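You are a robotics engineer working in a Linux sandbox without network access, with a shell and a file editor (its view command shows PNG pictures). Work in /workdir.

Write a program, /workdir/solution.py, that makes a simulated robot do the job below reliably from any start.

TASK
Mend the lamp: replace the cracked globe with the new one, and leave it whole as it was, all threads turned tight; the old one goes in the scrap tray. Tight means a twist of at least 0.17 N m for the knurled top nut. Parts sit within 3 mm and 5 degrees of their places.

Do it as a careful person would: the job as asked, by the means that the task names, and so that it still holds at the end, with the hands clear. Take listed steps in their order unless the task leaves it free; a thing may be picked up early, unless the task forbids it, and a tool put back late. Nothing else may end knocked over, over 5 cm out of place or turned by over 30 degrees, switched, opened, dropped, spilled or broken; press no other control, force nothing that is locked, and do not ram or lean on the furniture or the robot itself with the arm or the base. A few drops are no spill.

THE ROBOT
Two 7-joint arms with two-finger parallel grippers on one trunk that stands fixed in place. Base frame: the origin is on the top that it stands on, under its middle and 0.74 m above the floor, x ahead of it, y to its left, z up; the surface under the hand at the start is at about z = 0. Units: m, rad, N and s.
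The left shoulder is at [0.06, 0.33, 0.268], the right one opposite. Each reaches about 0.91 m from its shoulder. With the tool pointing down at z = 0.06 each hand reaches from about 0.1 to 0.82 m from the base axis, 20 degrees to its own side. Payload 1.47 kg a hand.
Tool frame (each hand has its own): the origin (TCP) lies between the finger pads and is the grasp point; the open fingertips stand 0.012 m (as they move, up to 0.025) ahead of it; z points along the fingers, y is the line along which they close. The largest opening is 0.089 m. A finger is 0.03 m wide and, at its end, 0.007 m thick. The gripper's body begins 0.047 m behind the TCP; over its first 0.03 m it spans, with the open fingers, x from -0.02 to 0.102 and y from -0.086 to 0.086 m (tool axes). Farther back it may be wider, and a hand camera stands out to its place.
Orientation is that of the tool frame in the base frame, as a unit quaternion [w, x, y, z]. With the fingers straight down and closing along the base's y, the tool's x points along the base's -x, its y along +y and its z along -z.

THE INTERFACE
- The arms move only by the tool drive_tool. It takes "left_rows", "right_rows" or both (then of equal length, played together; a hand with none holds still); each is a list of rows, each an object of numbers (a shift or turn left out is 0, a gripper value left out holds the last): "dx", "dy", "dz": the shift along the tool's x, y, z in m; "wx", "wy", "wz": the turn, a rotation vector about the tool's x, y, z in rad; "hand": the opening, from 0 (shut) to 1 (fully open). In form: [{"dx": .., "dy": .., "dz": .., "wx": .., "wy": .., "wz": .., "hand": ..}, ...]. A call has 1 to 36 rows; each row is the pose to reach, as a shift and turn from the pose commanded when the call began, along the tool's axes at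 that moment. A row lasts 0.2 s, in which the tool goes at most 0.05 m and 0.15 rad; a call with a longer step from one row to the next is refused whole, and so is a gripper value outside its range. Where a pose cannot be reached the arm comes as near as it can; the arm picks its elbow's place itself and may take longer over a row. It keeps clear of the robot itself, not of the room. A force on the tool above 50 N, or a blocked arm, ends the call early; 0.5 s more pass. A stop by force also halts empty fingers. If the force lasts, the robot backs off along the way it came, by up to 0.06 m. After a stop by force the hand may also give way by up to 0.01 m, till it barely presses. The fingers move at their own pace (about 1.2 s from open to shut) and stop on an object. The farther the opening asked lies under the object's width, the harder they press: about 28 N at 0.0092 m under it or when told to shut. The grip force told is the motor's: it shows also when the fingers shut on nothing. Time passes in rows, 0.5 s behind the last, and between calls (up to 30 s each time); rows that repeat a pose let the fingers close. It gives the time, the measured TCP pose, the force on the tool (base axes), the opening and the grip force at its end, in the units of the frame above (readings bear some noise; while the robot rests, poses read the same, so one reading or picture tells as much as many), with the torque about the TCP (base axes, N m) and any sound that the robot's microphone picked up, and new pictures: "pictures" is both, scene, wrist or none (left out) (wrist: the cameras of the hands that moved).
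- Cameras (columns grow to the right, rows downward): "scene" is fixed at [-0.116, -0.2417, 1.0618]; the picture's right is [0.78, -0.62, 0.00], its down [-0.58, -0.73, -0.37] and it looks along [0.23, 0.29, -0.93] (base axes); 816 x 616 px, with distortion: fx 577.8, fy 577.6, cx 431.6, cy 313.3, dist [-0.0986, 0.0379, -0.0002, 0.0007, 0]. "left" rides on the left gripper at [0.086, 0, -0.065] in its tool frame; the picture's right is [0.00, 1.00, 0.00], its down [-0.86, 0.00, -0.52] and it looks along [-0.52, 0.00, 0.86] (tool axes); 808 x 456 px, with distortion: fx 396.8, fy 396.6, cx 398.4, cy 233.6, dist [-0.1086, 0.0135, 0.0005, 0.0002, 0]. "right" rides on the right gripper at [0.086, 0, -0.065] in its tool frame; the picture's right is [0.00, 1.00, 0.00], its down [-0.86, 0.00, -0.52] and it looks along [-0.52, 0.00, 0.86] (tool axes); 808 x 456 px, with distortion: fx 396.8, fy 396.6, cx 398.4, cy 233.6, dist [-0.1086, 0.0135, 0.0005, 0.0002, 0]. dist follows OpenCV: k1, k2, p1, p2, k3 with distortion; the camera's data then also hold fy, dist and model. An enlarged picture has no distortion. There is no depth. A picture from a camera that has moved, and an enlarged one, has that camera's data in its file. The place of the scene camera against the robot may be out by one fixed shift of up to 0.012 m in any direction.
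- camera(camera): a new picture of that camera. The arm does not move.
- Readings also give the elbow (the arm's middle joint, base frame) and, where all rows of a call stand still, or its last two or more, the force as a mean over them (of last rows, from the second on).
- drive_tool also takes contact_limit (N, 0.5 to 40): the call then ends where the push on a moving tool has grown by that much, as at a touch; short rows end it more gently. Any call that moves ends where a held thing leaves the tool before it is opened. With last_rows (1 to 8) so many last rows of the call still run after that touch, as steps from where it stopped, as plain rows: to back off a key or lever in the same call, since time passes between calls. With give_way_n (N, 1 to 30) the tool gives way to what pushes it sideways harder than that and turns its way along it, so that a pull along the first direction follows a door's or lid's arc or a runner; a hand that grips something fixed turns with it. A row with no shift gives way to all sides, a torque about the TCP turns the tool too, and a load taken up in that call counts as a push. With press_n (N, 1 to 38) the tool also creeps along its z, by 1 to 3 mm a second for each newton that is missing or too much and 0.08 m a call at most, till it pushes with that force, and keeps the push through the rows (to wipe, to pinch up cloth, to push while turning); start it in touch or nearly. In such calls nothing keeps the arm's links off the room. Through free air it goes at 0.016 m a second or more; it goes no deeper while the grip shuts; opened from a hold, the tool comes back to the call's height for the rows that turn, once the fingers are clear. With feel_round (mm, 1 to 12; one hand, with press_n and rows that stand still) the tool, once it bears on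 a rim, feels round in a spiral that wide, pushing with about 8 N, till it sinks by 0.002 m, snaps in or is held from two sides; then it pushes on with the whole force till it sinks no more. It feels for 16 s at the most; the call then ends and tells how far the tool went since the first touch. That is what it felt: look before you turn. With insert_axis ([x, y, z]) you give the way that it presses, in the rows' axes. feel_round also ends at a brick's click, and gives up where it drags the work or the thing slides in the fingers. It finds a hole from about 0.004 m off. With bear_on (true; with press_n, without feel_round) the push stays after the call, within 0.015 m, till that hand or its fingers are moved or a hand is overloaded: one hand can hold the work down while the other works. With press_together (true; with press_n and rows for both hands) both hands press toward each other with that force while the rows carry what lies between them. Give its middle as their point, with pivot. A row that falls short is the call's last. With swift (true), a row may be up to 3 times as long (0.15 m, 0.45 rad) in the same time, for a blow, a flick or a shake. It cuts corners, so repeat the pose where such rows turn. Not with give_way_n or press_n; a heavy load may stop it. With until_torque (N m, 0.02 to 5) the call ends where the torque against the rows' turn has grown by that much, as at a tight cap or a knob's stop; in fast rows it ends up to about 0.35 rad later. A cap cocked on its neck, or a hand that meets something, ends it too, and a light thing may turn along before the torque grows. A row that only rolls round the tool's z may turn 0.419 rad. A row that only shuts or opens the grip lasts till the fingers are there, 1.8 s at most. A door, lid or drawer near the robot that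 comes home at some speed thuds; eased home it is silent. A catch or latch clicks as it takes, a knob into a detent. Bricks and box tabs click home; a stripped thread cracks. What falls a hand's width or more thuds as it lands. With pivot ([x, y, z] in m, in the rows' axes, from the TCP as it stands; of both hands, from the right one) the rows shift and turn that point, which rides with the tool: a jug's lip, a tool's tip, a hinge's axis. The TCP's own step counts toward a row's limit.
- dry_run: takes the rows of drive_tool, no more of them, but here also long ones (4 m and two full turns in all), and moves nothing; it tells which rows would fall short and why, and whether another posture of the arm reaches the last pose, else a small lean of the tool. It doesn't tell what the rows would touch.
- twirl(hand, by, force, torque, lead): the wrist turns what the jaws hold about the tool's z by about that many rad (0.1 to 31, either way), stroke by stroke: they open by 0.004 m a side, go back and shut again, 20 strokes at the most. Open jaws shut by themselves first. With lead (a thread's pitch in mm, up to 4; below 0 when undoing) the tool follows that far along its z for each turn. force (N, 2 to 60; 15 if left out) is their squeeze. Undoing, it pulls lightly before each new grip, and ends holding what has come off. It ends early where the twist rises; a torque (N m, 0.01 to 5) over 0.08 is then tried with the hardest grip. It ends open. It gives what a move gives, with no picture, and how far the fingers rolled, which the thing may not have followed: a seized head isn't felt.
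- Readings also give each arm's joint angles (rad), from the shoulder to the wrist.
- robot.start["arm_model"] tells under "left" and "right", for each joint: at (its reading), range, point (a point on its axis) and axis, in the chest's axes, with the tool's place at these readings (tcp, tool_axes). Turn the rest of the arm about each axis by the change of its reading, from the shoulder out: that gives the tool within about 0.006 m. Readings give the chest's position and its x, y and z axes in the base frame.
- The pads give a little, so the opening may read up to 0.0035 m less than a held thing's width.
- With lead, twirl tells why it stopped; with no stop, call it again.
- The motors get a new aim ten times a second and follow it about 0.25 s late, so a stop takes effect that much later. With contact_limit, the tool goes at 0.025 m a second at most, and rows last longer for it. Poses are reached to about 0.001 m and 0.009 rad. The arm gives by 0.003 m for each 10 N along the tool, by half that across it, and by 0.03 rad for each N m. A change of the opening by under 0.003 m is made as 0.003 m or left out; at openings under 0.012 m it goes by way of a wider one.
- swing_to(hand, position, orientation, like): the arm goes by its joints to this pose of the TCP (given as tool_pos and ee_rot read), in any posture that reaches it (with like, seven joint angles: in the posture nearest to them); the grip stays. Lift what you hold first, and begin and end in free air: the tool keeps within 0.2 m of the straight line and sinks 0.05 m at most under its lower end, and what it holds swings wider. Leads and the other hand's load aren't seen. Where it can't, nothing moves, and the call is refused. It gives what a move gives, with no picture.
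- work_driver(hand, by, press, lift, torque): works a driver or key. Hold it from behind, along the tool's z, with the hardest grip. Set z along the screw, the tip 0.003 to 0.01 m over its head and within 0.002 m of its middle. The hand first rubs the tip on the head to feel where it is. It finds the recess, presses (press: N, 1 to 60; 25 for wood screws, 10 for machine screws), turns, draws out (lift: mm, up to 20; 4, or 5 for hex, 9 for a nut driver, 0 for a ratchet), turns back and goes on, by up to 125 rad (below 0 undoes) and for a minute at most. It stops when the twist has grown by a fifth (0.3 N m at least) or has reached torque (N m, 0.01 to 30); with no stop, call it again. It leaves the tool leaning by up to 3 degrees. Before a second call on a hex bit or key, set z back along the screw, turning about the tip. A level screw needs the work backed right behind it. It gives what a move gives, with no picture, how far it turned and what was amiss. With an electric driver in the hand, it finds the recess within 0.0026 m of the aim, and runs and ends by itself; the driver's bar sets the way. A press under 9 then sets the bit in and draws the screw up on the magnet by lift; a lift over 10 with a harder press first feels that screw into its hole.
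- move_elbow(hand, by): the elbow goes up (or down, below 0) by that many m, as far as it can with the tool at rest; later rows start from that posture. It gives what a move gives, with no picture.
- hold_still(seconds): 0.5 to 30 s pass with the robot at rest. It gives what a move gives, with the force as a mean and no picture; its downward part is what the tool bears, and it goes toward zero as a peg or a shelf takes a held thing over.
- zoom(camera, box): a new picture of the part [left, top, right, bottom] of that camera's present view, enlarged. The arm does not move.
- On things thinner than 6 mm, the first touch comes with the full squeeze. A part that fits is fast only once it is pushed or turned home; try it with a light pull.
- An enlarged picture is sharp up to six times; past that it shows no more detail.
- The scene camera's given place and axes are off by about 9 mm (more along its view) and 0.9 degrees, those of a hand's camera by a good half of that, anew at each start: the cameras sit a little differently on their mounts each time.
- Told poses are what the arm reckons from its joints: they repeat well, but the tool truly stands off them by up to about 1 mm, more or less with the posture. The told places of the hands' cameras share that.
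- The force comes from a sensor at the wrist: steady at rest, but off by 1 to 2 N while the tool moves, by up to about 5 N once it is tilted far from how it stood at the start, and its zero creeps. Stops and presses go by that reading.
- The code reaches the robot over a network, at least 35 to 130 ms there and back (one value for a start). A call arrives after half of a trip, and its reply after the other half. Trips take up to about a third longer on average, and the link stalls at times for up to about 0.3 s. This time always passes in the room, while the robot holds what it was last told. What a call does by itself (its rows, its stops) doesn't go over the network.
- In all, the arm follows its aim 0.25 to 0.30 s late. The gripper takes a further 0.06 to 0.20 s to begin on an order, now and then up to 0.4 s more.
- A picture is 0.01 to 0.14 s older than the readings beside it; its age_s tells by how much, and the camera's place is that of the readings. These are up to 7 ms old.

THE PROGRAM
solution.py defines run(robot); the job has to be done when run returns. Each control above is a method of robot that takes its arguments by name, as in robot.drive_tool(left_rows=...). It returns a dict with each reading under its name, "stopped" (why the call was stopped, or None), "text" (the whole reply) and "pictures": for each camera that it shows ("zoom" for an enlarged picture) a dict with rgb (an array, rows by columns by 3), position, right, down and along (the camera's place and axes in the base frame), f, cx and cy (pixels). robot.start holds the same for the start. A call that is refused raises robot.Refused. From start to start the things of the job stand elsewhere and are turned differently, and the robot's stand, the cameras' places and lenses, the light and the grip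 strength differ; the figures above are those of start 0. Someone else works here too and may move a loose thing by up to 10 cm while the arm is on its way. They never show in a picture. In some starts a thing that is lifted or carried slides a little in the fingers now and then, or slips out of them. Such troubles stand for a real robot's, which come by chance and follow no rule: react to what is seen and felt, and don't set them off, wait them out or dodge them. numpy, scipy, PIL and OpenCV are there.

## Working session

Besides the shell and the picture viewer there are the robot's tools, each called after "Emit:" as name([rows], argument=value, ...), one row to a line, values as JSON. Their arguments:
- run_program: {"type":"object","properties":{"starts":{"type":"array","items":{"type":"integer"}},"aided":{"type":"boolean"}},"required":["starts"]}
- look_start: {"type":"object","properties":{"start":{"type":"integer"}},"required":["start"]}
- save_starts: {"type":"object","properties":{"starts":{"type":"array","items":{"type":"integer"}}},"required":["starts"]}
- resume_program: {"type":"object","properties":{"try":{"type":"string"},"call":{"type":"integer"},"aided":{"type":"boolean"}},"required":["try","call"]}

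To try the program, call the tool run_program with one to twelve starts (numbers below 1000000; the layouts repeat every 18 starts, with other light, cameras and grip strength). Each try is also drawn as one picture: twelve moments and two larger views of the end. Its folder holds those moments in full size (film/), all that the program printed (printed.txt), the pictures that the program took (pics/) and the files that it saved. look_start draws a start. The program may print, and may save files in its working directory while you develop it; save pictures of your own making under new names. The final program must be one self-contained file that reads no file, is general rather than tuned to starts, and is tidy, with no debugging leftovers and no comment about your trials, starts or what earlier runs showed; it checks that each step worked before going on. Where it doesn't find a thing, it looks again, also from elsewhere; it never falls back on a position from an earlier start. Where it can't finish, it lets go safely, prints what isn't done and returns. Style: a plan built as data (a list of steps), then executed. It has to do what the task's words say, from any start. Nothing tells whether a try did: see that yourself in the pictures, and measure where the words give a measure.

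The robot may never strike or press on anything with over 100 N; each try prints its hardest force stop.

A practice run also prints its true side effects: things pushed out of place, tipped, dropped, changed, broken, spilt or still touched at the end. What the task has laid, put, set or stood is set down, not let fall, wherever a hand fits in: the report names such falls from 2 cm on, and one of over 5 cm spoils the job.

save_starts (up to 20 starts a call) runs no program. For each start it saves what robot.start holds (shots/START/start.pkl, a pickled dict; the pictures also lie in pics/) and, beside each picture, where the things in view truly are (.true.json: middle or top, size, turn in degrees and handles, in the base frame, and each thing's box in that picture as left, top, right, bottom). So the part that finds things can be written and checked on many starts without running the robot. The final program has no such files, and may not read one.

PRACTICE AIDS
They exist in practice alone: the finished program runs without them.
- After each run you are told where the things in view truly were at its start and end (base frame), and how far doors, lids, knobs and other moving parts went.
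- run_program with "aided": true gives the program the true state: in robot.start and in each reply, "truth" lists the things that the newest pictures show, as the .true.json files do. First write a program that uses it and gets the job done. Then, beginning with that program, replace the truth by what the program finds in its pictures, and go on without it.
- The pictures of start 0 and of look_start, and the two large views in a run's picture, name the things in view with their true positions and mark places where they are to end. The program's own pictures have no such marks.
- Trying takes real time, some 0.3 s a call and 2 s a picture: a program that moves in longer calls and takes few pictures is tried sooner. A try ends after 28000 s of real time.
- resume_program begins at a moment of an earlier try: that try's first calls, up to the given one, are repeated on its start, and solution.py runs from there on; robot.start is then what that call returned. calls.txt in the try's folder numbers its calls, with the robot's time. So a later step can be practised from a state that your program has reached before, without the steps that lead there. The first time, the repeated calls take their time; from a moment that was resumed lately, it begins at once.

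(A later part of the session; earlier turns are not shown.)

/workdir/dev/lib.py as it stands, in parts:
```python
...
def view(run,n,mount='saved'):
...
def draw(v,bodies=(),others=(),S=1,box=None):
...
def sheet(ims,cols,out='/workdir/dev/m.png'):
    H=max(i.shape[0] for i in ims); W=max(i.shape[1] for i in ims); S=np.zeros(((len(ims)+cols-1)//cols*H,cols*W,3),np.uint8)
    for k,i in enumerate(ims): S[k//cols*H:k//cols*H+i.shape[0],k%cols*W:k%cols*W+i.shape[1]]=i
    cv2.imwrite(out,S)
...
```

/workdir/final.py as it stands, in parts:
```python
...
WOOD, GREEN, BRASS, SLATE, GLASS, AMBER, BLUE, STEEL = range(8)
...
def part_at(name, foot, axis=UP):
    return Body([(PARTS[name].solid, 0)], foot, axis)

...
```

```bash
cd /workdir && cat src/h_arm.py; cat dev/dbg.py; cat dev/lib.py; cat dev/ed.py; cat dev/lg.py; cat dev/sim.py
```

```text
# ---------------------------------------------------------------- an arm

FULL_OPENING = 0.089
GIVE = 0.0006  # how far the commanded pose lies beyond the tool for each newton of a press
ROW_KEYS = ('dx', 'dy', 'dz', 'wx', 'wy', 'wz')


class Slipped(Trouble):
    """The shut fingers are empty."""


class Refusal(Trouble):
    """The robot would not make a move."""


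class Arm:
    """Moves one arm, and keeps the name of the part it last shut on (gripped) and of the one it carries (load),
    with that one's body in the tool frame (held)."""

    def __init__(self, robot, readings, side):
        self.robot, self.readings, self.side = robot, readings, side
        self.chain = Chain(robot.start, side)
        self.aim, self.opening = self.pose, self.width
        self.gripped, self.load, self.held, self.shunned = None, None, None, []

    def reading(self, name):
        return np.array(self.readings[f'{self.side}_{name}'], float)

    @property
    def pose(self):
        return self.reading('tool_pos'), Rotation.from_quat(np.roll(self.reading('ee_rot'), -1)).as_matrix()

    @property
    def posture(self):
        return self.reading('joint angles')

    @property
    def width(self):
        return float(self.reading('grip_width'))

    @property
    def has_lost(self):
        return self.opening == 0 and self.width < PARTS[self.gripped].width - 0.006

    @property
    def holding(self):
        position, axes = self.pose
        return part_at(self.load, position + axes @ self.held.foot, axes @ self.held.axis)

    def hold(self, name, body):
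        position, axes = self.pose
        self.load, self.held = name, part_at(name, (body.foot - position) @ axes, body.axis @ axes)

    def extra_balls(self):
        return np.vstack([finger_balls(self.width)] + ([body_balls(self.held)] if self.load else []))

    def bulk(self):
        centres, radii, link = self.chain.bulk(self.posture[None], self.extra_balls())
        return np.c_[centres[0], radii], link

    def call(self, control, **arguments):
        """Makes a call and keeps track of the commanded pose (aim); tells whether a limit asked for ended it."""
        try:
            reply = getattr(self.robot, control)(**arguments)
        except self.robot.Refused as refusal:
            raise Refusal(f'the {self.side} arm refused a move: {refusal}')
        self.readings.update(reply)
        (position, axes), (wanted, wanted_axes), stopped = self.pose, self.aim, reply['stopped'] or ''
        if 'measured' in stopped:
            self.aim = self.pose
        elif stopped or 'press_n' in arguments:
            depth = GIVE * max(self.reading('ft_force')[2], 0) * ('press_n' in arguments)
            self.aim = np.r_[wanted[:2], position[2] - depth], wanted_axes @ turned(roll_between(wanted_axes, axes) * UP)
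        if self.has_lost:
            raise Slipped(f'the {self.gripped} is not in the fingers')
        if stopped and 'asked' not in stopped:
            raise Trouble(f'the {self.side} arm was stopped: {stopped}')
        return bool(stopped)

    def play(self, moves, **options):
        """Plays rows of shifts and turns from the commanded pose."""
        rows = [dict(zip(ROW_KEYS, map(float, move)), hand=self.opening / FULL_OPENING) for move in moves]
        position, axes = self.aim
        self.aim = position + axes @ moves[-1][:3], axes @ turned(moves[-1][3:])
        return self.call('drive_tool', **{f'{self.side}_rows': rows}, **options)

    def check_arrival(self):
        (position, axes), (wanted, wanted_axes) = self.pose, self.aim
        if np.linalg.norm(position - wanted) > 0.006 or np.linalg.norm(axes - wanted_axes) > 0.07:
            self.aim = self.pose
            self.shunned.append(self.posture)
            raise Trouble(f'the {self.side} arm fell short')
        if abs(position[2] - wanted[2]) > 0.0012:
            self.aim = np.r_[wanted[:2], position[2]], wanted_axes

    def drive(self, position, axes=None, step=0.04, **options):
        start, start_axes = self.aim
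        turn = Rotation.from_matrix(start_axes.T @ (start_axes if axes is None else axes)).as_rotvec()
        count = int(min(36, 1 + max(np.linalg.norm(position - start) / step, np.linalg.norm(turn) / 0.13)))
        stopped = self.play(np.outer(np.arange(1, count + 1) / count, np.r_[(position - start) @ start_axes, turn]),
                            **options)
        if not options:
            self.check_arrival()
        return stopped

    def rise_to(self, height, **options):
        return self.drive(np.r_[self.aim[0][:2], height], **options)

    def settle(self, position, axes):
        """Corrects the free hand if it measures far from the pose given."""
        if np.linalg.norm(self.pose[0] - position) > 0.0012 or np.linalg.norm(self.pose[1] - axes) > 0.025:
            self.aim = self.pose
            self.drive(position, axes)

    def roll(self, angle, advance=0.0, pauses=0, step=0.4, **options):
        """Rolls about the tool's z and advances along it, after some rows at rest."""
        shares = np.r_[np.zeros(pauses), np.linspace(0, 1, int(abs(angle) / step) + 2)[1:]]
        return self.play(np.outer(shares, [0, 0, advance, 0, 0, angle]), **options)

    def bear(self, force, turn=0.0):
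        """A small step that brings the force on the gripping tool toward the one given, with a roll."""
        shift = (self.reading('ft_force') - force) * GIVE * [0.2, 0.2, 0.6]
        shift -= 0.3 * shift[2] * unit((self.chain.base - self.aim[0]) * [1, 1, 0])
        self.play([np.r_[shift @ self.aim[1], 0, 0, turn]])

    def set_jaws(self, opening):
        self.opening = opening
        self.play(np.zeros((1, 6)))

    def shut_on(self, name):
        self.gripped = name
        self.set_jaws(0.0)
        if abs(self.width - PARTS[name].width) > 0.004:
            raise Trouble(f'the fingers did not shut well on the {name}')

    def swing(self, goal):
        """Goes by the joints, in pieces along which the tool neither strays nor sinks much."""
        line = np.linspace(self.posture, goal, 25)
        places, axes = self.chain.pose(line)
        first, longest = 0, len(line)
        while first < len(line) - 1:
            for last in range(min(first + longest, len(line) - 1), first, -1):
                piece = places[first:last + 1]
                stray = piece - np.linspace(piece[0], piece[-1], len(piece))
                if np.linalg.norm(stray, axis=1).max() < 0.12 and piece[:, 2].min() > piece[[0, -1], 2].min() - 0.03:
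                    break
            quaternion = np.roll(Rotation.from_matrix(axes[last]).as_quat(), 1)
            try:
                self.call('swing_to', hand=self.side, position=places[last].tolist(), orientation=quaternion.tolist(),
                          like=line[last].tolist())
            except Refusal:
                longest = (last - first) // 2
                if longest > 2:
                    continue
                self.shunned.append(line[last])
                raise
            self.aim, first = (places[last], axes[last]), last
            self.check_arrival()
            planned, taken = self.chain.bulk(np.array([line[last], self.posture]), finger_balls(self.width))[0]
            if np.linalg.norm(taken - planned, axis=1).max() > 0.05 or abs(self.posture - line[last]).max() > 1:
                raise Trouble(f'the {self.side} arm took another posture than planned')


# ================================================================ DEV ONLY
import pickle, time, traceback
import builtins, resource
_log = open('log.txt', 'a', buffering=1) if not __name__ == '__main__' else None
def print(*a, **k):
    builtins.print(*a, **k, file=_log)
    if _log and a and str(a[0])[:1] not in ' =': builtins.print(*a, **k)
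np.set_printoptions(precision=4, suppress=True, linewidth=200)
_S = {'n': 0, 'truth': {}, 'pic': 0, 't': 0}
def _v(x, k=1e3, p=1): return '[' + ' '.join(f'%.{p}f' % (k * a) for a in np.ravel(x)) + ']'
_short = {'new globe': 'new', 'lamp shade': 'shade', 'vent cowl': 'cowl', 'knurled top nut': 'nut', 'cracked globe': 'old', 'scrap tray': 'tray', 'lamp leaflet': 'leaf', 'lamp tank': 'tank'}
class _Proxy:
    def __init__(s, r): s.r = r; s.start = r.start; s.Refused = r.Refused; s.truth(r.start)
    def truth(s, rep):
        out = ''
        for t in rep.get('truth') or []:
            if 'centre' not in t: continue
            n = _short.get(t['name'], t['name']); new = (t['centre'], t['yaw'], t['tilt']); old = _S['truth'].get(n)
            if old is None or np.abs(np.subtract(new[0], old[0])).max() > 0.0015 or abs(new[2] - old[2]) > 1 or (n in ('tank', 'tray', 'leaf') and abs(new[1] - old[1]) > 1):
                out += f' <{n} {_v(new[0], p=0)} y{new[1]:.0f} t{new[2]}>'; _S['truth'][n] = new
        return out
    def __getattr__(s, name):
        def f(**kw):
            try: rep = getattr(s.r, name)(**kw)
            except s.r.Refused as e: print('   REFUSED', name, e); raise
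            _S['n'] += 1; _S['t'] = rep.get('time', _S['t']); _S['last'] = s.truth(rep)
            if name in ('camera', 'zoom'): print(f"  #{_S['n']} {name} {kw}{_S['last']}")
            return rep
        return f
_call = Arm.call
def _dcall(self, control, **kw):
    aim = self.aim if control != 'swing_to' else (np.array(kw['position']), Rotation.from_quat(np.roll(kw['orientation'], -1)).as_matrix())
    try: return _call(self, control, **kw)
    finally:
        p, R = self.pose; rows = kw.get(self.side + '_rows')
        opt = {k[:7]: v for k, v in kw.items() if k in ('contact_limit', 'press_n', 'until_torque', 'give_way_n')}
        extra = [l for l in self.readings['text'].split('\n') if any(w in l for w in ('sound', 'thud', 'click', 'crack', 'short', 'slid'))]
        print(f"  #{_S['n']} t{_S['t']:.0f} {self.side[0]} {control[:5] + (' %.1f rolled %s' % (kw['by'], self.readings.get('fingers rolled')) if control == 'twirl' else '') if rows is None else 'rows%d wz%.2f' % (len(rows), rows[-1]['wz'])} {opt or ''} p{_v(p)} e{_v(p - aim[0])} r{_v(Rotation.from_matrix(R @ aim[1].T).as_rotvec(), p=0)} w{self.width * 1e3:.1f}/{float(self.reading('gripper_force')):.0f} F{_v(self.reading('ft_force'), 1)} T{self.reading('ft_torque')[2]:.2f} q{_v(self.posture, 1, 2)}"
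              + (f" like{_v(kw['like'], 1, 2)}" if control == 'swing_to' and np.abs(self.posture - kw['like']).max() > 0.05 else '') + (f" STOP {self.readings['stopped'][:150]}" if self.readings['stopped'] else '') + _S.get('last', ''), *extra)
Arm.call = _dcall
_fit = fit
_names = {id(TANK): 'lamp', id(NEW_GLOBE): 'new', id(OLD_GLOBE): 'old', id(SHADE): 'shade', id(COWL): 'cowl', id(NUT): 'nut', id(ROD): 'rod'}
def fit(views, body, slack, others=(), reaches=(8, 5, 2.5, 2, 1.5), mount=None, axes=np.eye(3)):
    out = _fit(views, body, slack, others, reaches, mount, axes)
    print(f"    fit {_names[id(body.solids[0][0])]} v{[getattr(v, 'number', 0) for v in views]} foot{_v(out[0].foot)} d{_v((out[0].middle - body.middle) @ axes)} tilt{_v(out[0].axis[:2], p=0)} found {out[2]:.2f}" + (f' mount{_v(out[1])}' if mount is not None else ''))
    return out
_search = search
def search(views, bodies, reach):
    out = _search(views, bodies, reach)
    print(f"    search {type(bodies[0]).__name__ if isinstance(bodies[0], Tray) else _names[id(bodies[0].solids[0][0])]} v{[getattr(v, 'number', 0) for v in views]} {reach}:", *[f'{s:.2f}{_v(b.foot[:2], p=0)}' for s, b in out[:3]])
    return out
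_look = Workshop.look
def _dlook(self, camera, focus=None, picture=None):
    picture = picture or self.robot.camera(camera=camera)['pictures'][camera]
    view = _look(self, camera, focus, picture); view.number = _S['pic']; _S['pic'] += 1
    pickle.dump(dict(picture=picture, camera=camera, mount=self.mounts.get(camera), clear=np.packbits(view.clear), roomy=np.packbits(view.roomy), stack=list(self.stack), call=_S['n'],
                     things={k: (b.foot, getattr(b, 'yaw', b.axis)) for k, b in self.things.items()}, truth=dict(_S['truth']),
                     arms={a.side: (a.pose, a.width, a.posture, a.load, a.load and (a.held.foot, a.held.axis)) for a in self.arms}), open(f'view_{view.number:03d}.pkl', 'wb'))
    return view
Workshop.look = _dlook
def _trace(cls, name):
    f = getattr(cls, name)
    def g(self, *a, **k):
        print(f' {name}', *[x if isinstance(x, str) else f'{x.arm.side} cost {x.cost:.1f}' if isinstance(x, Station) else x.side if isinstance(x, Arm) else '' for x in a])
        return f(self, *a, **k)
    setattr(cls, name, g)
for _n in ('travel', 'hunt', 'calibrate', 'take', 'set_aside', 'put_in_tray', 'put_on_lamp', 'wrench', 'unscrew', 'recover'): _trace(Job, _n)

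import sys, types, os, copy
_mod = sys.modules['lampdev'] = types.ModuleType('lampdev')
for _c in (Job, Arm, Chain, Body, Tray, View, Room): _c.__module__ = 'lampdev'; setattr(_mod, _c.__name__, _c)
_solids = [TANK, GALLERY, ROD, NEW_GLOBE, OLD_GLOBE, SHADE, COWL, NUT]
class _P(pickle.Pickler):
    def persistent_id(s, o):
        if isinstance(o, _Proxy): return 'robot'
        if isinstance(o, Solid): return _solids.index(o)
def _dump(job, k):
    j = copy.copy(job); j.views = []
    for c, v in job.views:
        v = copy.copy(v); v.rgb = v.tones = None; v.colours = {WOOD: (v.colours[WOOD] > .5)}; j.views.append((c, v))
    job.readings.pop('pictures', None)
    _P(open(f'state_{k}_call{_S["n"]}.pkl', 'wb')).dump((j, _S, k))
def _wrap(k, step):
    def g(job, *a):
        if _S.get('step') != k:
            _S['step'] = k; print(f'==== step {k} {PLAN[k - _S.get("skip", 0)][0]} at call {_S["n"]}')
            if k: _dump(job, k)
        return step(job, *a)
    return g
PLAN[:] = [(e[0], _wrap(k, e[1])) + e[2:] for k, e in enumerate(PLAN)]
_run = run
def run(robot):
    t = time.time(); proxy = _Proxy(robot)
    try:
        if 'arm_model' not in robot.start or robot.start['time'] > 0:
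            class U(pickle.Unpickler):
                def persistent_load(s, i): return proxy if i == 'robot' else _solids[i]
            job, S, k = U(open(open('/workdir/dev/resume.txt').read().strip(), 'rb')).load()
            _S.update(S); _S['skip'] = k; _S['step'] = None; del PLAN[:k]
            Job.__new__ = lambda c, *a: job if a else object.__new__(c); Job.__init__ = lambda s, r: None
        _run(proxy)
    except Exception: print(traceback.format_exc())
    print('real', round(time.time() - t), 'cpu', round(time.process_time()), 'sim', _S['t'], 'pics', _S['pic'], 'MB', resource.getrusage(0).ru_maxrss // 1024)
import sys,glob,json,os
exec(open('/workdir/final.py').read()); exec(open('/workdir/dev/dbg.py').read().split("_call = Arm.call")[0])
import types
_mod = sys.modules['lampdev'] = types.ModuleType('lampdev')
for _c in (Job, Arm, Chain, Body, Tray, View, Room): _c.__module__ = 'lampdev'; setattr(_mod, _c.__name__, _c)
_solids = [TANK, GALLERY, ROD, NEW_GLOBE, OLD_GLOBE, SHADE, COWL, NUT]
def state(f):
    class U(pickle.Unpickler):
        def persistent_load(s, i): return None if i == 'robot' else _solids[i]
    return U(open(glob.glob(f)[0],'rb')).load()[0]
def view(run,n,mount='saved'):
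    d=pickle.load(open(glob.glob(f'/workdir/runs/{run}*/view_{n:03d}.pkl')[0],'rb')); v=View(d['picture'],d['mount'] if isinstance(mount,str) else mount)
    for k in ('clear','roomy'): setattr(v,k,np.unpackbits(d[k])[:v.clear.size].reshape(v.clear.shape))
    v.d=d; v.number=n
    if d['camera']!='scene':
        v.pose,v.width,v.q,v.load,h=d['arms'][d['camera']]
        v.held=v.load and part_at(v.load,v.pose[0]+v.pose[1]@h[0],v.pose[1]@h[1])
    if 'lamp' in d['things']: v.lamp=lamp_with(d['stack'],d['things']['lamp'][0])
    return v
def draw(v,bodies=(),others=(),S=1,box=None):
    im=cv2.resize(np.clip(v.tones**2-4,0,255).astype(np.uint8)[:,:,::-1],None,fx=S,fy=S,interpolation=cv2.INTER_CUBIC)
    cv2.drawContours(im,cv2.findContours(cv2.resize(v.clear,None,fx=S,fy=S,interpolation=0),cv2.RETR_LIST,1)[0],-1,(255,128,0),1)
    for b in bodies:
        p,n,o,w=edge_offsets(v,b,[x for x in others if x is not b],1.5)
        for u,oo,ww in zip(v.pixels(p),o,w):
            cv2.circle(im,tuple(np.round(((u+.5)*S-.5)*8).astype(int)),8,(0,255,0) if abs(oo)<0.7 and ww>.3 else (0,0,255),-1,shift=3)
    im=im if box is None else im[box[1]*S:box[3]*S,box[0]*S:box[2]*S].copy()
    cv2.putText(im,str(v.number),(5,20),0,.7,(255,255,255),2); return im
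def sheet(ims,cols,out='/workdir/dev/m.png'):
    H=max(i.shape[0] for i in ims); W=max(i.shape[1] for i in ims); S=np.zeros(((len(ims)+cols-1)//cols*H,cols*W,3),np.uint8)
    for k,i in enumerate(ims): S[k//cols*H:k//cols*H+i.shape[0],k%cols*W:k%cols*W+i.shape[1]]=i
    cv2.imwrite(out,S)
def topview(job,S=5):
    room=job.room; h=((room.clutter<0)*GRID[...,2]).max(2)
    im=np.zeros(h.shape+(3,),np.uint8); im[room.bare>0]=(40,90,130); im[h>0]=np.stack([h[h>0]*600+60]*3,-1); im[abs(room.trust-.02)<.008]=(0,200,200)
    im=cv2.resize(im,None,fx=S,fy=S,interpolation=0)
    P=lambda p: tuple(int(x) for x in ((np.array(p)[:2]-GRID[0,0,0,:2])/CELL*S+S/2)[::-1])
    for b in job.things.values(): cv2.circle(im,P(b.foot),int(b.radius/CELL*S),(0,255,0),1)
    for b in ([.06,.33],[.06,-.33],[0,0]): cv2.circle(im,P(b),int(.057/CELL*S),(255,0,0),1)
    return im[15*S:110*S,20*S:140*S]
def sub(f,a,b,n=1):
    f='/workdir/src/'+[x for x in __import__('os').listdir('/workdir/src') if x.startswith(f)][0]
    s=open(f).read(); assert s.count(a)>=1,(f,a); open(f,'w').write(s.replace(a,b,n))
def between(f,a,b,new):
    f='/workdir/src/'+[x for x in __import__('os').listdir('/workdir/src') if x.startswith(f)][0]
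    s=open(f).read(); i=s.index(a); j=s.index(b,i) if b else len(s); open(f,'w').write(s[:i]+new+s[j:])
import sys,re,glob
f=glob.glob(f'/workdir/runs/{sys.argv[1]}*/log.txt')[0]; a,b=int(sys.argv[2]),int(sys.argv[3]); keep=sys.argv[4].split(',') if len(sys.argv)>4 else ['tank','nut']
n=0
for l in open(f):
    m=re.match(r'  #(\d+)',l)
    if m: n=int(m[1])
    if not a<=n<=b: continue
    l=re.sub(r' <(\w+) [^>]*>',lambda m:m[0] if m[1] in keep else '',l.rstrip())
    if 'q' not in keep: l=re.sub(r' q\[[^]]*\]','',l)
    l=re.sub(r'STOP stopped in row (\d+) \(\w+ hand\): the (\w+)[^<]*',r'STOP\1 \2 ',l); l=re.sub(r" t\d+ "," ",l,count=1).replace('rows','r').replace(' wz0.00','').replace("'",'').replace('np.float64','')
    print(l.strip()[:190])
"""Kinematic dry run of the plan: python3 dev/sim.py START... (start pictures only)"""
import copy
exec(open('/workdir/dev/lib.py').read())
np.set_printoptions(precision=2, suppress=True, linewidth=200)
LAY={**{k:'A' for k in (0,3,10,16,17)},**{k:'B' for k in (1,2,4,6,7,8,11,14,15)},5:'C',9:'D',12:'E',13:'F'}
WALL={'A':(0,.63),'C':(0,.63),'B':(225,.33),'D':(180,.12),'E':(180,.44),'F':(180,.29)}
SIDE=dict(A=.9,B=.4,C=1.,D=1.15,E=1.,F=.55)
V='-v' in sys.argv
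class Fake:
    class Refused(Exception): pass
    def __init__(s,n,job):
        T=[t for f in glob.glob(f'/workdir/shots/{n%18}/**/*.true.json',recursive=True) for t in (lambda j:j if isinstance(j,list) else j['things'])(json.load(open(f))) if t['name']=='lamp leaflet']; s.leaf=9; s.P=None
        T=T or {12:[dict(yaw=93,centre=[-.196,.009])],13:[dict(yaw=92,centre=[-.076,-.629])]}.get(n%18)
        if T:
            t=T[0]; u,w=np.meshgrid(np.linspace(-.21,.21,30),np.linspace(0,1,20)); u,w=u.ravel(),w.ravel()
            s.P=np.vstack([np.c_[u,-.0965+.193*w,.265*w],np.c_[u*.3,.0965+0*w,.265*w]])@turned(np.radians(t['yaw'])*UP).T+[*t['centre'][:2],0]
        s.t=0; s.wall=9; s.L=LAY[n%18]; s.gap=9; s.log=[]
        s.ch={a.side:a.chain for a in job.arms}; s.q={a.side:a.posture for a in job.arms}; s.w={k:.089 for k in s.ch}
    def go(s,k,q):
        line=np.linspace(s.q[k],q,12); c,r,l=s.ch[k].bulk(line,finger_balls(.05)); a,d=WALL[s.L]
        w=np.minimum(d+.1-c[:,l>=2]@[np.cos(np.radians(a)),np.sin(np.radians(a)),0],SIDE[s.L]-c[:,l>=2]@[np.sin(np.radians(a)),-np.cos(np.radians(a)),0])-r[l>=2]; s.wall=min(s.wall,w.min())
        if V and w.min()<.02: i,j=np.unravel_index(w.argmin(),w.shape); print('       WALL',w.min().round(3),'at',i,'link',l[l>=2][j],c[i,l>=2][j],line[i])
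        if s.P is not None: g=ball_gap(c[:,l>=2],r[l>=2],s.P,0); s.leaf=min(s.leaf,g.min()); V and g.min()<.02 and print('       LEAF',g.round(3))
        o='left' if k=='right' else 'right'; c2,r2,_=s.ch[o].bulk(s.q[o][None],finger_balls(.05)); g=ball_gap(c[:,l>=2],r[l>=2],c2[0],r2); s.gap=min(s.gap,g.min())
        if V and g.min()<.005: print('       ARMS',g.round(3))
        s.t+=abs(q-s.q[k]).max()*1.3+.6; s.q[k]=q
    def rep(s):
        out={'stopped':None,'fingers rolled':40.}
        for k in s.ch:
            p,a=s.ch[k].pose(s.q[k][None]); out.update({k+'_tool_pos':p[0],k+'_ee_rot':np.roll(Rotation.from_matrix(a[0]).as_quat(),1),k+'_joint angles':s.q[k],k+'_grip_width':s.w[k]})
        return out
    def swing_to(s,hand,position,orientation,like):
        s.go(hand,np.array(like)); s.log.append(hand[0])
        if V: print('     swing',hand,np.array(position),np.array(like))
        return s.rep()
    def drive_tool(s,left_rows=None,right_rows=None,**o):
        k='left' if left_rows else 'right'; p,a=s.ch[k].pose(s.q[k][None]); q=s.q[k][None]
        for row in left_rows or right_rows:
            m=np.array([row[x] for x in ROW_KEYS]); q,ok=s.ch[k].solve(q,p+a[0]@m[:3],a@turned(m[3:]),rounds=8)
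        s.go(k,q[0]); s.w[k]=max(row['hand']*.089,.04); return s.rep()
    def twirl(s,hand,**o):
        r=s.rep(); r['stopped']='come off'; r[hand+'_gripper_force']=28; return r
_look=Workshop.look
Workshop.look=lambda s,c,focus=None,picture=None: _look(s,c,focus,picture) if picture else None
def _sight(s,arm,name,view=None): s.mounts.setdefault(arm.side,None)
Job.sight=_sight; Job.see_load=lambda *a:None; Job.set_scene_camera=lambda s:None; Arm.shut_on=lambda a,n:(setattr(a,'gripped',n),a.set_jaws(0.)); Arm.has_lost=False; Job.shows_on_lamp=lambda *a:True; Job.comes_free=lambda s,a,w=0:w>0 or s.undone>37.9 and sys._getframe(1).f_code.co_name=='unscrew'
Job.part_on_lamp=lambda s,v,n: part_at(n,s.things['lamp'].foot+PARTS[n].seat*UP)
Job.lower_load=lambda s,a,f,e:(s.bring_load(a,f),0.)[1]
Job.wrench=lambda s,st,e:(s.rise(s.reach_nut(np.sign(st))),[0.3 if st>0 else 0]*3)[1]
for n in ('check_spot','watch'): setattr(Job,n,lambda *a,**k:None)
fit=lambda v,b,*a,**k:(b,None,1.)
_travel=Job.travel
def travel(s,st):
    r=s.robot; r.log.append(f'|{st.cost:.0f}')
    if V: print('   travel',st.arm.side,st.cost,st.arm.load)
    _travel(s,st)
Job.travel=travel
_so=Job.stand_on
def so(s,arm,foot): s.robot.log.append(f'@{arm.load[-4:]}({foot[0]*100:.0f},{foot[1]*100:.0f})'); _so(s,arm,foot)
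Job.stand_on=so

if os.environ.get('NOH'): Planner.hindrance=lambda *a:0
import resource
for N in [int(a) for a in sys.argv[1:] if a!='-v']:
    job=state(sorted(glob.glob(f'/workdir/runs/0??_start{N}/state_1_call*.pkl'))[-1])
    r=Fake(N,job); t=time.process_time(); print(f'--- {N} {r.L}')
    job.robot=r
    for a in job.arms: a.robot=r
    job.views=[]
    Job.__new__=lambda c,*a: job if a else object.__new__(c); Job.__init__=lambda s,r:None
    for k,v in dict(globals().get('FRESH',{})).items(): setattr(job,k,copy.deepcopy(v))
    if PLAN[0][1] is Job.survey: del PLAN[0]
    run(r)
    print(f'  sim {r.t:.0f} cpu {time.process_time()-t:.0f} MB {resource.getrusage(0).ru_maxrss//1024} wall {r.wall:.3f} arms {r.gap:.3f} leaf {r.leaf:.3f}',''.join(r.log),flush=True)
```

```bash
cd /workdir && python3 dev/lg.py 039_start64 0 45 tank,new | cut -c1-170; grep -n "search new\|fit the new\|==== step [67]" runs/039_start64/log.txt | cut -c1-200
```

```text
==== step 0 find the lamp, the scrap tray and the new globe at call 0
hunt lamp
search lamp v[0, 1, 2] 0.75: 0.25[135 -27] 0.13[369 105] 0.13[327 99]
hunt tray
search Tray v[0, 1, 2] 0.75: 0.47[195 183] 0.45[195 165] 0.44[177 195]
hunt new globe
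search new v[0, 1, 2] 0.75: 0.40[195 129] 0.14[333 399] 0.14[465 369]
travel left cost 36.9
#1 l swing  p[480.0 330.0 450.4] e[-0.1 -0.1 0.4] r[1 -4 4] w88.8/0 F[-0.1 0.1 0.6] T-0.01 like[0.04 -0.12 -0.03 1.52 -0.00 1.73 -1.60]
#2 camera {camera: scene}
#3 camera {camera: left}
#4 camera {camera: right}
search new v[3, 4, 5] 0.75: 0.15[441 33] 0.14[411 21] 0.14[-255 717]
travel right cost 35.5
#5 r swing  p[480.8 -330.8 449.3] e[0.7 -0.9 -0.7] r[3 5 -0] w88.8/0 F[0.3 0.3 -0.2] T-0.01
#6 camera {camera: scene}
#7 camera {camera: left}
#8 camera {camera: right}
search new v[6, 7, 8] 0.75: 0.14[507 201] 0.14[-129 507] 0.13[429 291]
travel left cost 1.0
#9 l swing  p[353.5 29.7 449.8] e[0.8 0.9 -0.2] r[-2 -2 0] w88.8/0 F[-0.1 0.2 0.1] T-0.01 like[0.60 -0.12 0.18 1.52 0.02 1.73 -2.00]
#10 camera {camera: scene}
#11 camera {camera: left}
#12 camera {camera: right}
search new v[9, 10, 11] 0.75: 0.16[573 351] 0.15[537 507] 0.12[351 315]
travel right cost 51.6
#13 r swing  p[353.6 -630.3 449.7] e[0.9 0.9 -0.3] r[-1 -1 5] w88.8/0 F[0.1 0.3 -0.2] T-0.01
#14 camera {camera: scene}
#15 camera {camera: left}
#16 camera {camera: right}
search new v[12, 13, 14] 0.75: 0.17[567 345] 0.14[525 309] 0.11[483 219]
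travel left cost 52.2
#17 l swing  p[373.4 609.6 450.8] e[1.5 -1.5 0.4] r[-1 -2 -2] w88.8/0 F[0.1 -0.2 0.2] T0.00
#18 l swing  p[352.7 630.6 450.0] e[-0.0 -0.8 0.0] r[1 -1 0] w88.8/0 F[0.1 0.0 0.2] T-0.01
#19 camera {camera: scene}
#20 camera {camera: left}
#21 camera {camera: right}
search new v[15, 16, 17] 0.75: 0.18[-189 681] 0.15[579 351] 0.13[-219 507]
travel right cost 1.8
#22 r swing  p[372.7 -49.7 450.8] e[0.8 -0.9 0.5] r[-2 -1 -0] w88.8/0 F[0.3 0.3 0.3] T0.00 like[0.56 -0.12 0.15 1.52 0.02 1.73 -2.40]
#23 r swing  p[352.7 -28.8 450.1] e[-0.0 -0.2 0.1] r[-2 -2 -0] w88.8/0 F[0.2 0.3 0.1] T0.00 like[0.60 -0.12 0.18 1.52 0.02 1.73 -2.40]
#24 camera {camera: scene}
#25 camera {camera: left}
#26 camera {camera: right}
search new v[18, 19, 20] 0.75: 0.18[-165 681] 0.13[825 -639] 0.13[825 -675]
find the lamp, the scrap tray and the new globe: the new globe is nowhere to be seen
recover
hunt new globe
search new v[0, 1, 2] 0.75: 0.40[195 129] 0.14[333 399] 0.14[465 369]
travel left cost 37.0
#27 l swing  p[480.2 329.0 449.8] e[0.1 -1.1 -0.2] r[1 3 0] w88.8/0 F[0.0 0.0 0.2] T-0.01
#28 camera {camera: scene}
#29 camera {camera: left}
#30 camera {camera: right}
search new v[21, 22, 23] 0.75: 0.13[447 219] 0.12[483 45] 0.11[345 309]
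travel right cost 34.4
#31 r swing  p[480.3 -328.0 450.2] e[0.2 1.9 0.2] r[-5 4 -0] w88.8/0 F[0.3 0.4 0.2] T0.01 like[0.04 -0.12 -0.03 1.52 -0.00 1.73 -2.40]
#32 camera {camera: scene}
#33 camera {camera: left}
#34 camera {camera: right}
search new v[24, 25, 26] 0.75: 0.14[-219 507] 0.14[-213 507] 0.14[-177 507]
travel left cost 1.1
#35 l swing  p[353.7 30.0 449.5] e[1.0 1.2 -0.5] r[2 4 2] w88.8/0 F[-0.1 0.1 0.4] T-0.01
#36 camera {camera: scene}
#37 camera {camera: left}
#38 camera {camera: right}
search new v[27, 28, 29] 0.75: 0.17[609 351] 0.12[609 285] 0.12[495 375]
travel right cost 51.3
#39 r swing  p[350.9 -631.0 450.3] e[-1.8 0.2 0.3] r[0 -6 -0] w88.8/0 F[-0.1 0.9 0.8] T0.00
#40 camera {camera: scene}
#41 camera {camera: left}
#42 camera {camera: right}
search new v[30, 31, 32] 0.75: 0.18[603 357] 0.12[489 375] 0.12[-279 597]
travel left cost 52.1
#43 l swing  p[372.7 609.9 450.1] e[0.7 -1.3 -0.3] r[-1 -2 -1] w88.8/0 F[0.0 -0.3 0.5] T0.00
#44 l swing  p[352.9 631.3 450.0] e[0.2 -0.1 0.0] r[0 0 -3] w88.8/0 F[0.2 0.3 0.4] T0.00
#45 camera {camera: scene}
7:    search new v[0, 1, 2] 0.75: 0.40[195 129] 0.14[333 399] 0.14[465 369]
13:    search new v[3, 4, 5] 0.75: 0.15[441 33] 0.14[411 21] 0.14[-255 717]
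19:    search new v[6, 7, 8] 0.75: 0.14[507 201] 0.14[-129 507] 0.13[429 291]
25:    search new v[9, 10, 11] 0.75: 0.16[573 351] 0.15[537 507] 0.12[351 315]
31:    search new v[12, 13, 14] 0.75: 0.17[567 345] 0.14[525 309] 0.11[483 219]
38:    search new v[15, 16, 17] 0.75: 0.18[-189 681] 0.15[579 351] 0.13[-219 507]
45:    search new v[18, 19, 20] 0.75: 0.18[-165 681] 0.13[825 -639] 0.13[825 -675]
49:    search new v[0, 1, 2] 0.75: 0.40[195 129] 0.14[333 399] 0.14[465 369]
55:    search new v[21, 22, 23] 0.75: 0.13[447 219] 0.12[483 45] 0.11[345 309]
61:    search new v[24, 25, 26] 0.75: 0.14[-219 507] 0.14[-213 507] 0.14[-177 507]
67:    search new v[27, 28, 29] 0.75: 0.17[609 351] 0.12[609 285] 0.12[495 375]
73:    search new v[30, 31, 32] 0.75: 0.18[603 357] 0.12[489 375] 0.12[-279 597]
80:    search new v[33, 34, 35] 0.75: 0.17[-165 681] 0.16[555 339] 0.16[-189 693]
87:    search new v[36, 37, 38] 0.75: 0.20[-189 693] 0.14[603 369] 0.14[609 303]
105:    search new v[0, 1, 2, 39, 40, 41, 42] 0.09: 0.19[-277 635] 0.12[-208 665] 0.12[-206 665]
351:==== step 6 fit the new globe at call 258
360:    search new v[59] 0.15:
365:    search new v[60, 61, 62] 0.75: 0.15[513 201] 0.14[543 315] 0.12[627 297]
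373:    search new v[63, 64, 65] 0.75: 0.16[441 273] 0.13[519 183] 0.12[-273 603]
379:    search new v[66, 67, 68] 0.75: 0.15[435 267] 0.14[519 171] 0.13[507 207]
385:    search new v[69, 70, 71] 0.75: 0.81[123 -189] 0.14[555 339] 0.12[-273 603]
386:fit the new globe: the new globe was not under the hand
416:==== step 7 put the shade back at call 299
```

```bash
cd /workdir && cat > dev/t64.py <<'E'
exec(open('/workdir/dev/lib.py').read())
ims=[]
for n in (0,1,2):
    v=view('039_start64',n); b=part_at('new globe',[.122,-.193,0])
    im=draw(v,[b]); ims.append(im)
    ims.append(cv2.cvtColor((v.colours[GLASS]*255).astype(np.uint8),cv2.COLOR_GRAY2BGR))
sheet(ims,2)
E
python3 dev/t64.py; ls shots | tr '\n' ' '
```

```text
0 1 10 11 12 13 14 15 16 17 18 19 2 20 21 22 23 24 25 26 27 28 29 3 30 31 32 33 34 35 4 5 6 7 8 9 
```

View /workdir/dev/m.png

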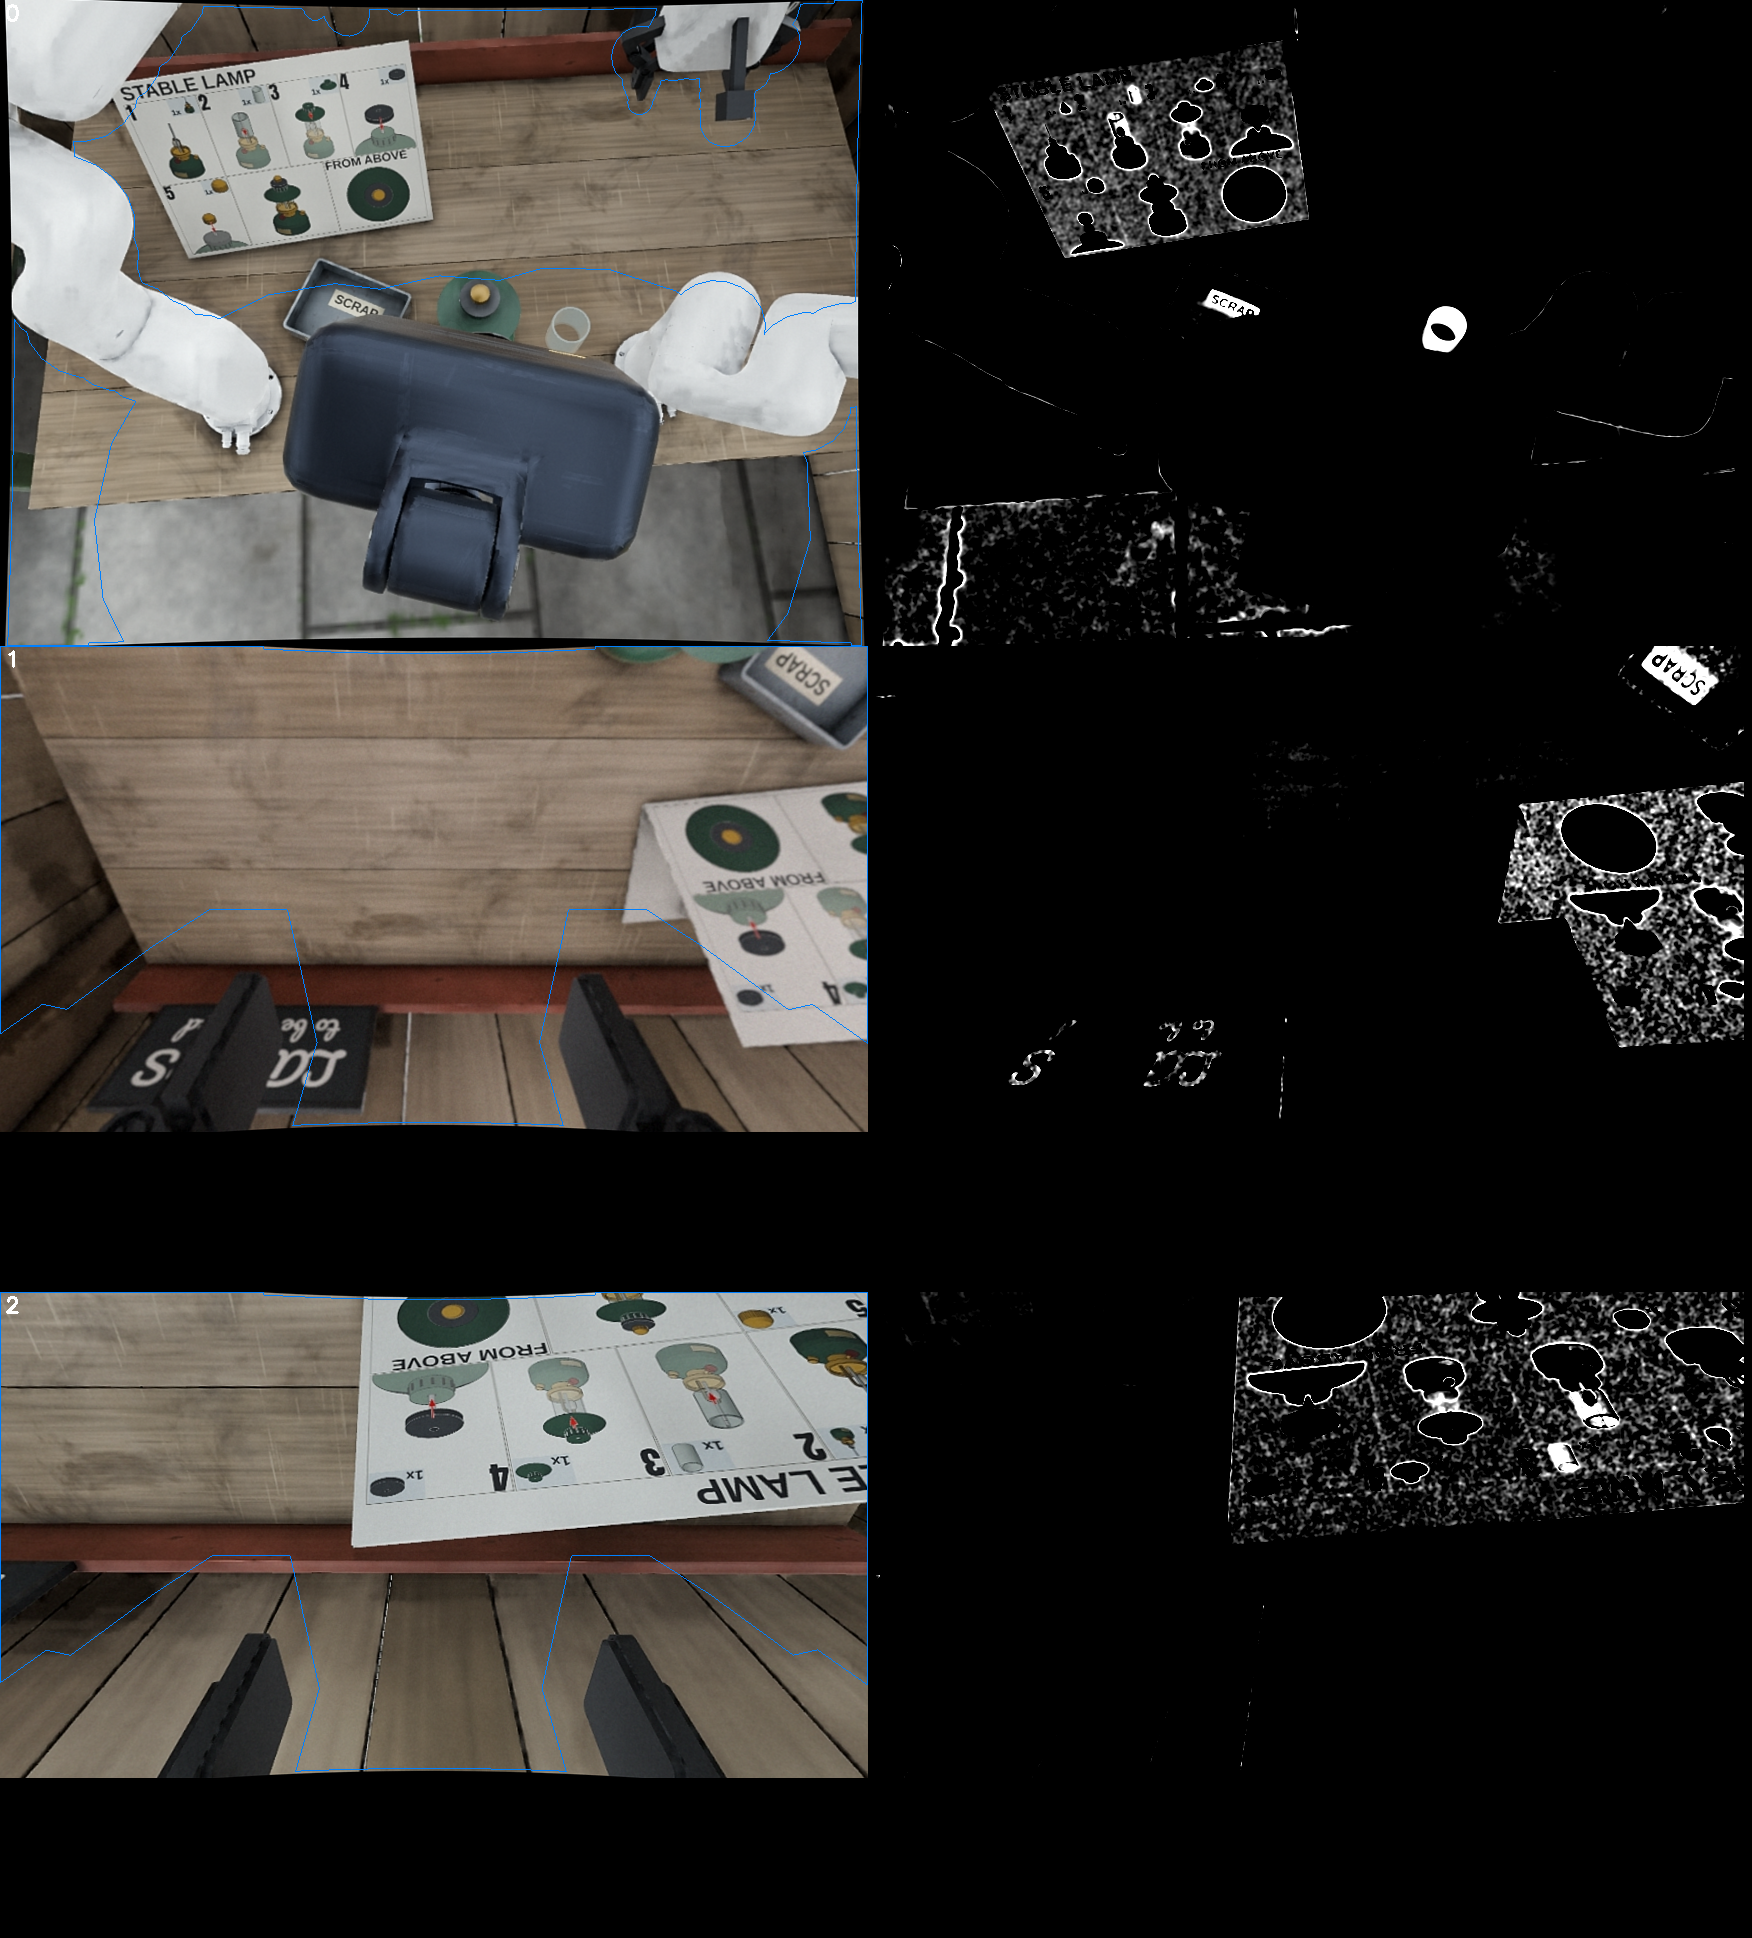

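Emit:
save_starts(starts=[1000,1001,1002,1003,1004,1005,1006,1007,1008,1009,1010,1011,1012,1013,1014,1015,1016,1017,1018,1019])

```text
shots/1000: start.pkl, pics/000_scene.true.json, pics/000_right.true.json, pics/000_left.true.json
shots/1001: start.pkl, pics/000_scene.true.json, pics/000_right.true.json, pics/000_left.true.json
shots/1002: start.pkl, pics/000_scene.true.json, pics/000_right.true.json, pics/000_left.true.json
shots/1003: start.pkl, pics/000_scene.true.json, pics/000_right.true.json, pics/000_left.true.json
shots/1004: start.pkl, pics/000_scene.true.json, pics/000_right.true.json, pics/000_left.true.json
shots/1005: start.pkl, pics/000_scene.true.json, pics/000_right.true.json, pics/000_left.true.json
shots/1006: start.pkl, pics/000_scene.true.json, pics/000_right.true.json, pics/000_left.true.json
shots/1007: start.pkl, pics/000_scene.true.json, pics/000_right.true.json, pics/000_left.true.json
shots/1008: start.pkl, pics/000_scene.true.json, pics/000_right.true.json, pics/000_left.true.json
shots/1009: start.pkl, pics/000_scene.true.json, pics/000_right.true.json, pics/000_left.true.json
shots/1010: start.pkl, pics/000_scene.true.json, pics/000_right.true.json, pics/000_left.true.json
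shots/1011: start.pkl, pics/000_scene.true.json, pics/000_right.true.json, pics/000_left.true.json
shots/1012: start.pkl, pics/000_scene.true.json, pics/000_right.true.json, pics/000_left.true.json
shots/1013: start.pkl, pics/000_scene.true.json, pics/000_right.true.json, pics/000_left.true.json
shots/1014: start.pkl, pics/000_scene.true.json, pics/000_right.true.json, pics/000_left.true.json
shots/1015: start.pkl, pics/000_scene.true.json, pics/000_right.true.json, pics/000_left.true.json
shots/1016: start.pkl, pics/000_scene.true.json, pics/000_right.true.json, pics/000_left.true.json
shots/1017: start.pkl, pics/000_scene.true.json, pics/000_right.true.json, pics/000_left.true.json
shots/1018: start.pkl, pics/000_scene.true.json, pics/000_right.true.json, pics/000_left.true.json
shots/1019: start.pkl, pics/000_scene.true.json, pics/000_right.true.json, pics/000_left.true.json
```

Emit:
save_starts(starts=[1020,1021,1022,1023,1024,1025,1026,1027,1028,1029,1030,1031,1032,1033,1034,1035,1036,1037,1038,1039])

```text
shots/1020: start.pkl, pics/000_scene.true.json, pics/000_right.true.json, pics/000_left.true.json
shots/1021: start.pkl, pics/000_scene.true.json, pics/000_right.true.json, pics/000_left.true.json
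shots/1022: start.pkl, pics/000_scene.true.json, pics/000_right.true.json, pics/000_left.true.json
shots/1023: start.pkl, pics/000_scene.true.json, pics/000_right.true.json, pics/000_left.true.json
shots/1024: start.pkl, pics/000_scene.true.json, pics/000_right.true.json, pics/000_left.true.json
shots/1025: start.pkl, pics/000_scene.true.json, pics/000_right.true.json, pics/000_left.true.json
shots/1026: start.pkl, pics/000_scene.true.json, pics/000_right.true.json, pics/000_left.true.json
shots/1027: start.pkl, pics/000_scene.true.json, pics/000_right.true.json, pics/000_left.true.json
shots/1028: start.pkl, pics/000_scene.true.json, pics/000_right.true.json, pics/000_left.true.json
shots/1029: start.pkl, pics/000_scene.true.json, pics/000_right.true.json, pics/000_left.true.json
shots/1030: start.pkl, pics/000_scene.true.json, pics/000_right.true.json, pics/000_left.true.json
shots/1031: start.pkl, pics/000_scene.true.json, pics/000_right.true.json, pics/000_left.true.json
shots/1032: start.pkl, pics/000_scene.true.json, pics/000_right.true.json, pics/000_left.true.json
shots/1033: start.pkl, pics/000_scene.true.json, pics/000_right.true.json, pics/000_left.true.json
shots/1034: start.pkl, pics/000_scene.true.json, pics/000_right.true.json, pics/000_left.true.json
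shots/1035: start.pkl, pics/000_scene.true.json, pics/000_right.true.json, pics/000_left.true.json
shots/1036: start.pkl, pics/000_scene.true.json, pics/000_right.true.json, pics/000_left.true.json
shots/1037: start.pkl, pics/000_scene.true.json, pics/000_right.true.json, pics/000_left.true.json
shots/1038: start.pkl, pics/000_scene.true.json, pics/000_right.true.json, pics/000_left.true.json
shots/1039: start.pkl, pics/000_scene.true.json, pics/000_right.true.json, pics/000_left.true.json
```

Emit:
save_starts(starts=[1040,1041,1042,1043,1044,1045,1046,1047,1048,1049,1050,1051,1052,1053,1054,1055,1056,1057,1058,1059])

```text
shots/1040: start.pkl, pics/000_scene.true.json, pics/000_right.true.json, pics/000_left.true.json
shots/1041: start.pkl, pics/000_scene.true.json, pics/000_right.true.json, pics/000_left.true.json
shots/1042: start.pkl, pics/000_scene.true.json, pics/000_right.true.json, pics/000_left.true.json
shots/1043: start.pkl, pics/000_scene.true.json, pics/000_right.true.json, pics/000_left.true.json
shots/1044: start.pkl, pics/000_scene.true.json, pics/000_right.true.json, pics/000_left.true.json
shots/1045: start.pkl, pics/000_scene.true.json, pics/000_right.true.json, pics/000_left.true.json
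shots/1046: start.pkl, pics/000_scene.true.json, pics/000_right.true.json, pics/000_left.true.json
shots/1047: start.pkl, pics/000_scene.true.json, pics/000_right.true.json, pics/000_left.true.json
shots/1048: start.pkl, pics/000_scene.true.json, pics/000_right.true.json, pics/000_left.true.json
shots/1049: start.pkl, pics/000_scene.true.json, pics/000_right.true.json, pics/000_left.true.json
shots/1050: start.pkl, pics/000_scene.true.json, pics/000_right.true.json, pics/000_left.true.json
shots/1051: start.pkl, pics/000_scene.true.json, pics/000_right.true.json, pics/000_left.true.json
shots/1052: start.pkl, pics/000_scene.true.json, pics/000_right.true.json, pics/000_left.true.json
shots/1053: start.pkl, pics/000_scene.true.json, pics/000_right.true.json, pics/000_left.true.json
shots/1054: start.pkl, pics/000_scene.true.json, pics/000_right.true.json, pics/000_left.true.json
shots/1055: start.pkl, pics/000_scene.true.json, pics/000_right.true.json, pics/000_left.true.json
shots/1056: start.pkl, pics/000_scene.true.json, pics/000_right.true.json, pics/000_left.true.json
shots/1057: start.pkl, pics/000_scene.true.json, pics/000_right.true.json, pics/000_left.true.json
shots/1058: start.pkl, pics/000_scene.true.json, pics/000_right.true.json, pics/000_left.true.json
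shots/1059: start.pkl, pics/000_scene.true.json, pics/000_right.true.json, pics/000_left.true.json
```

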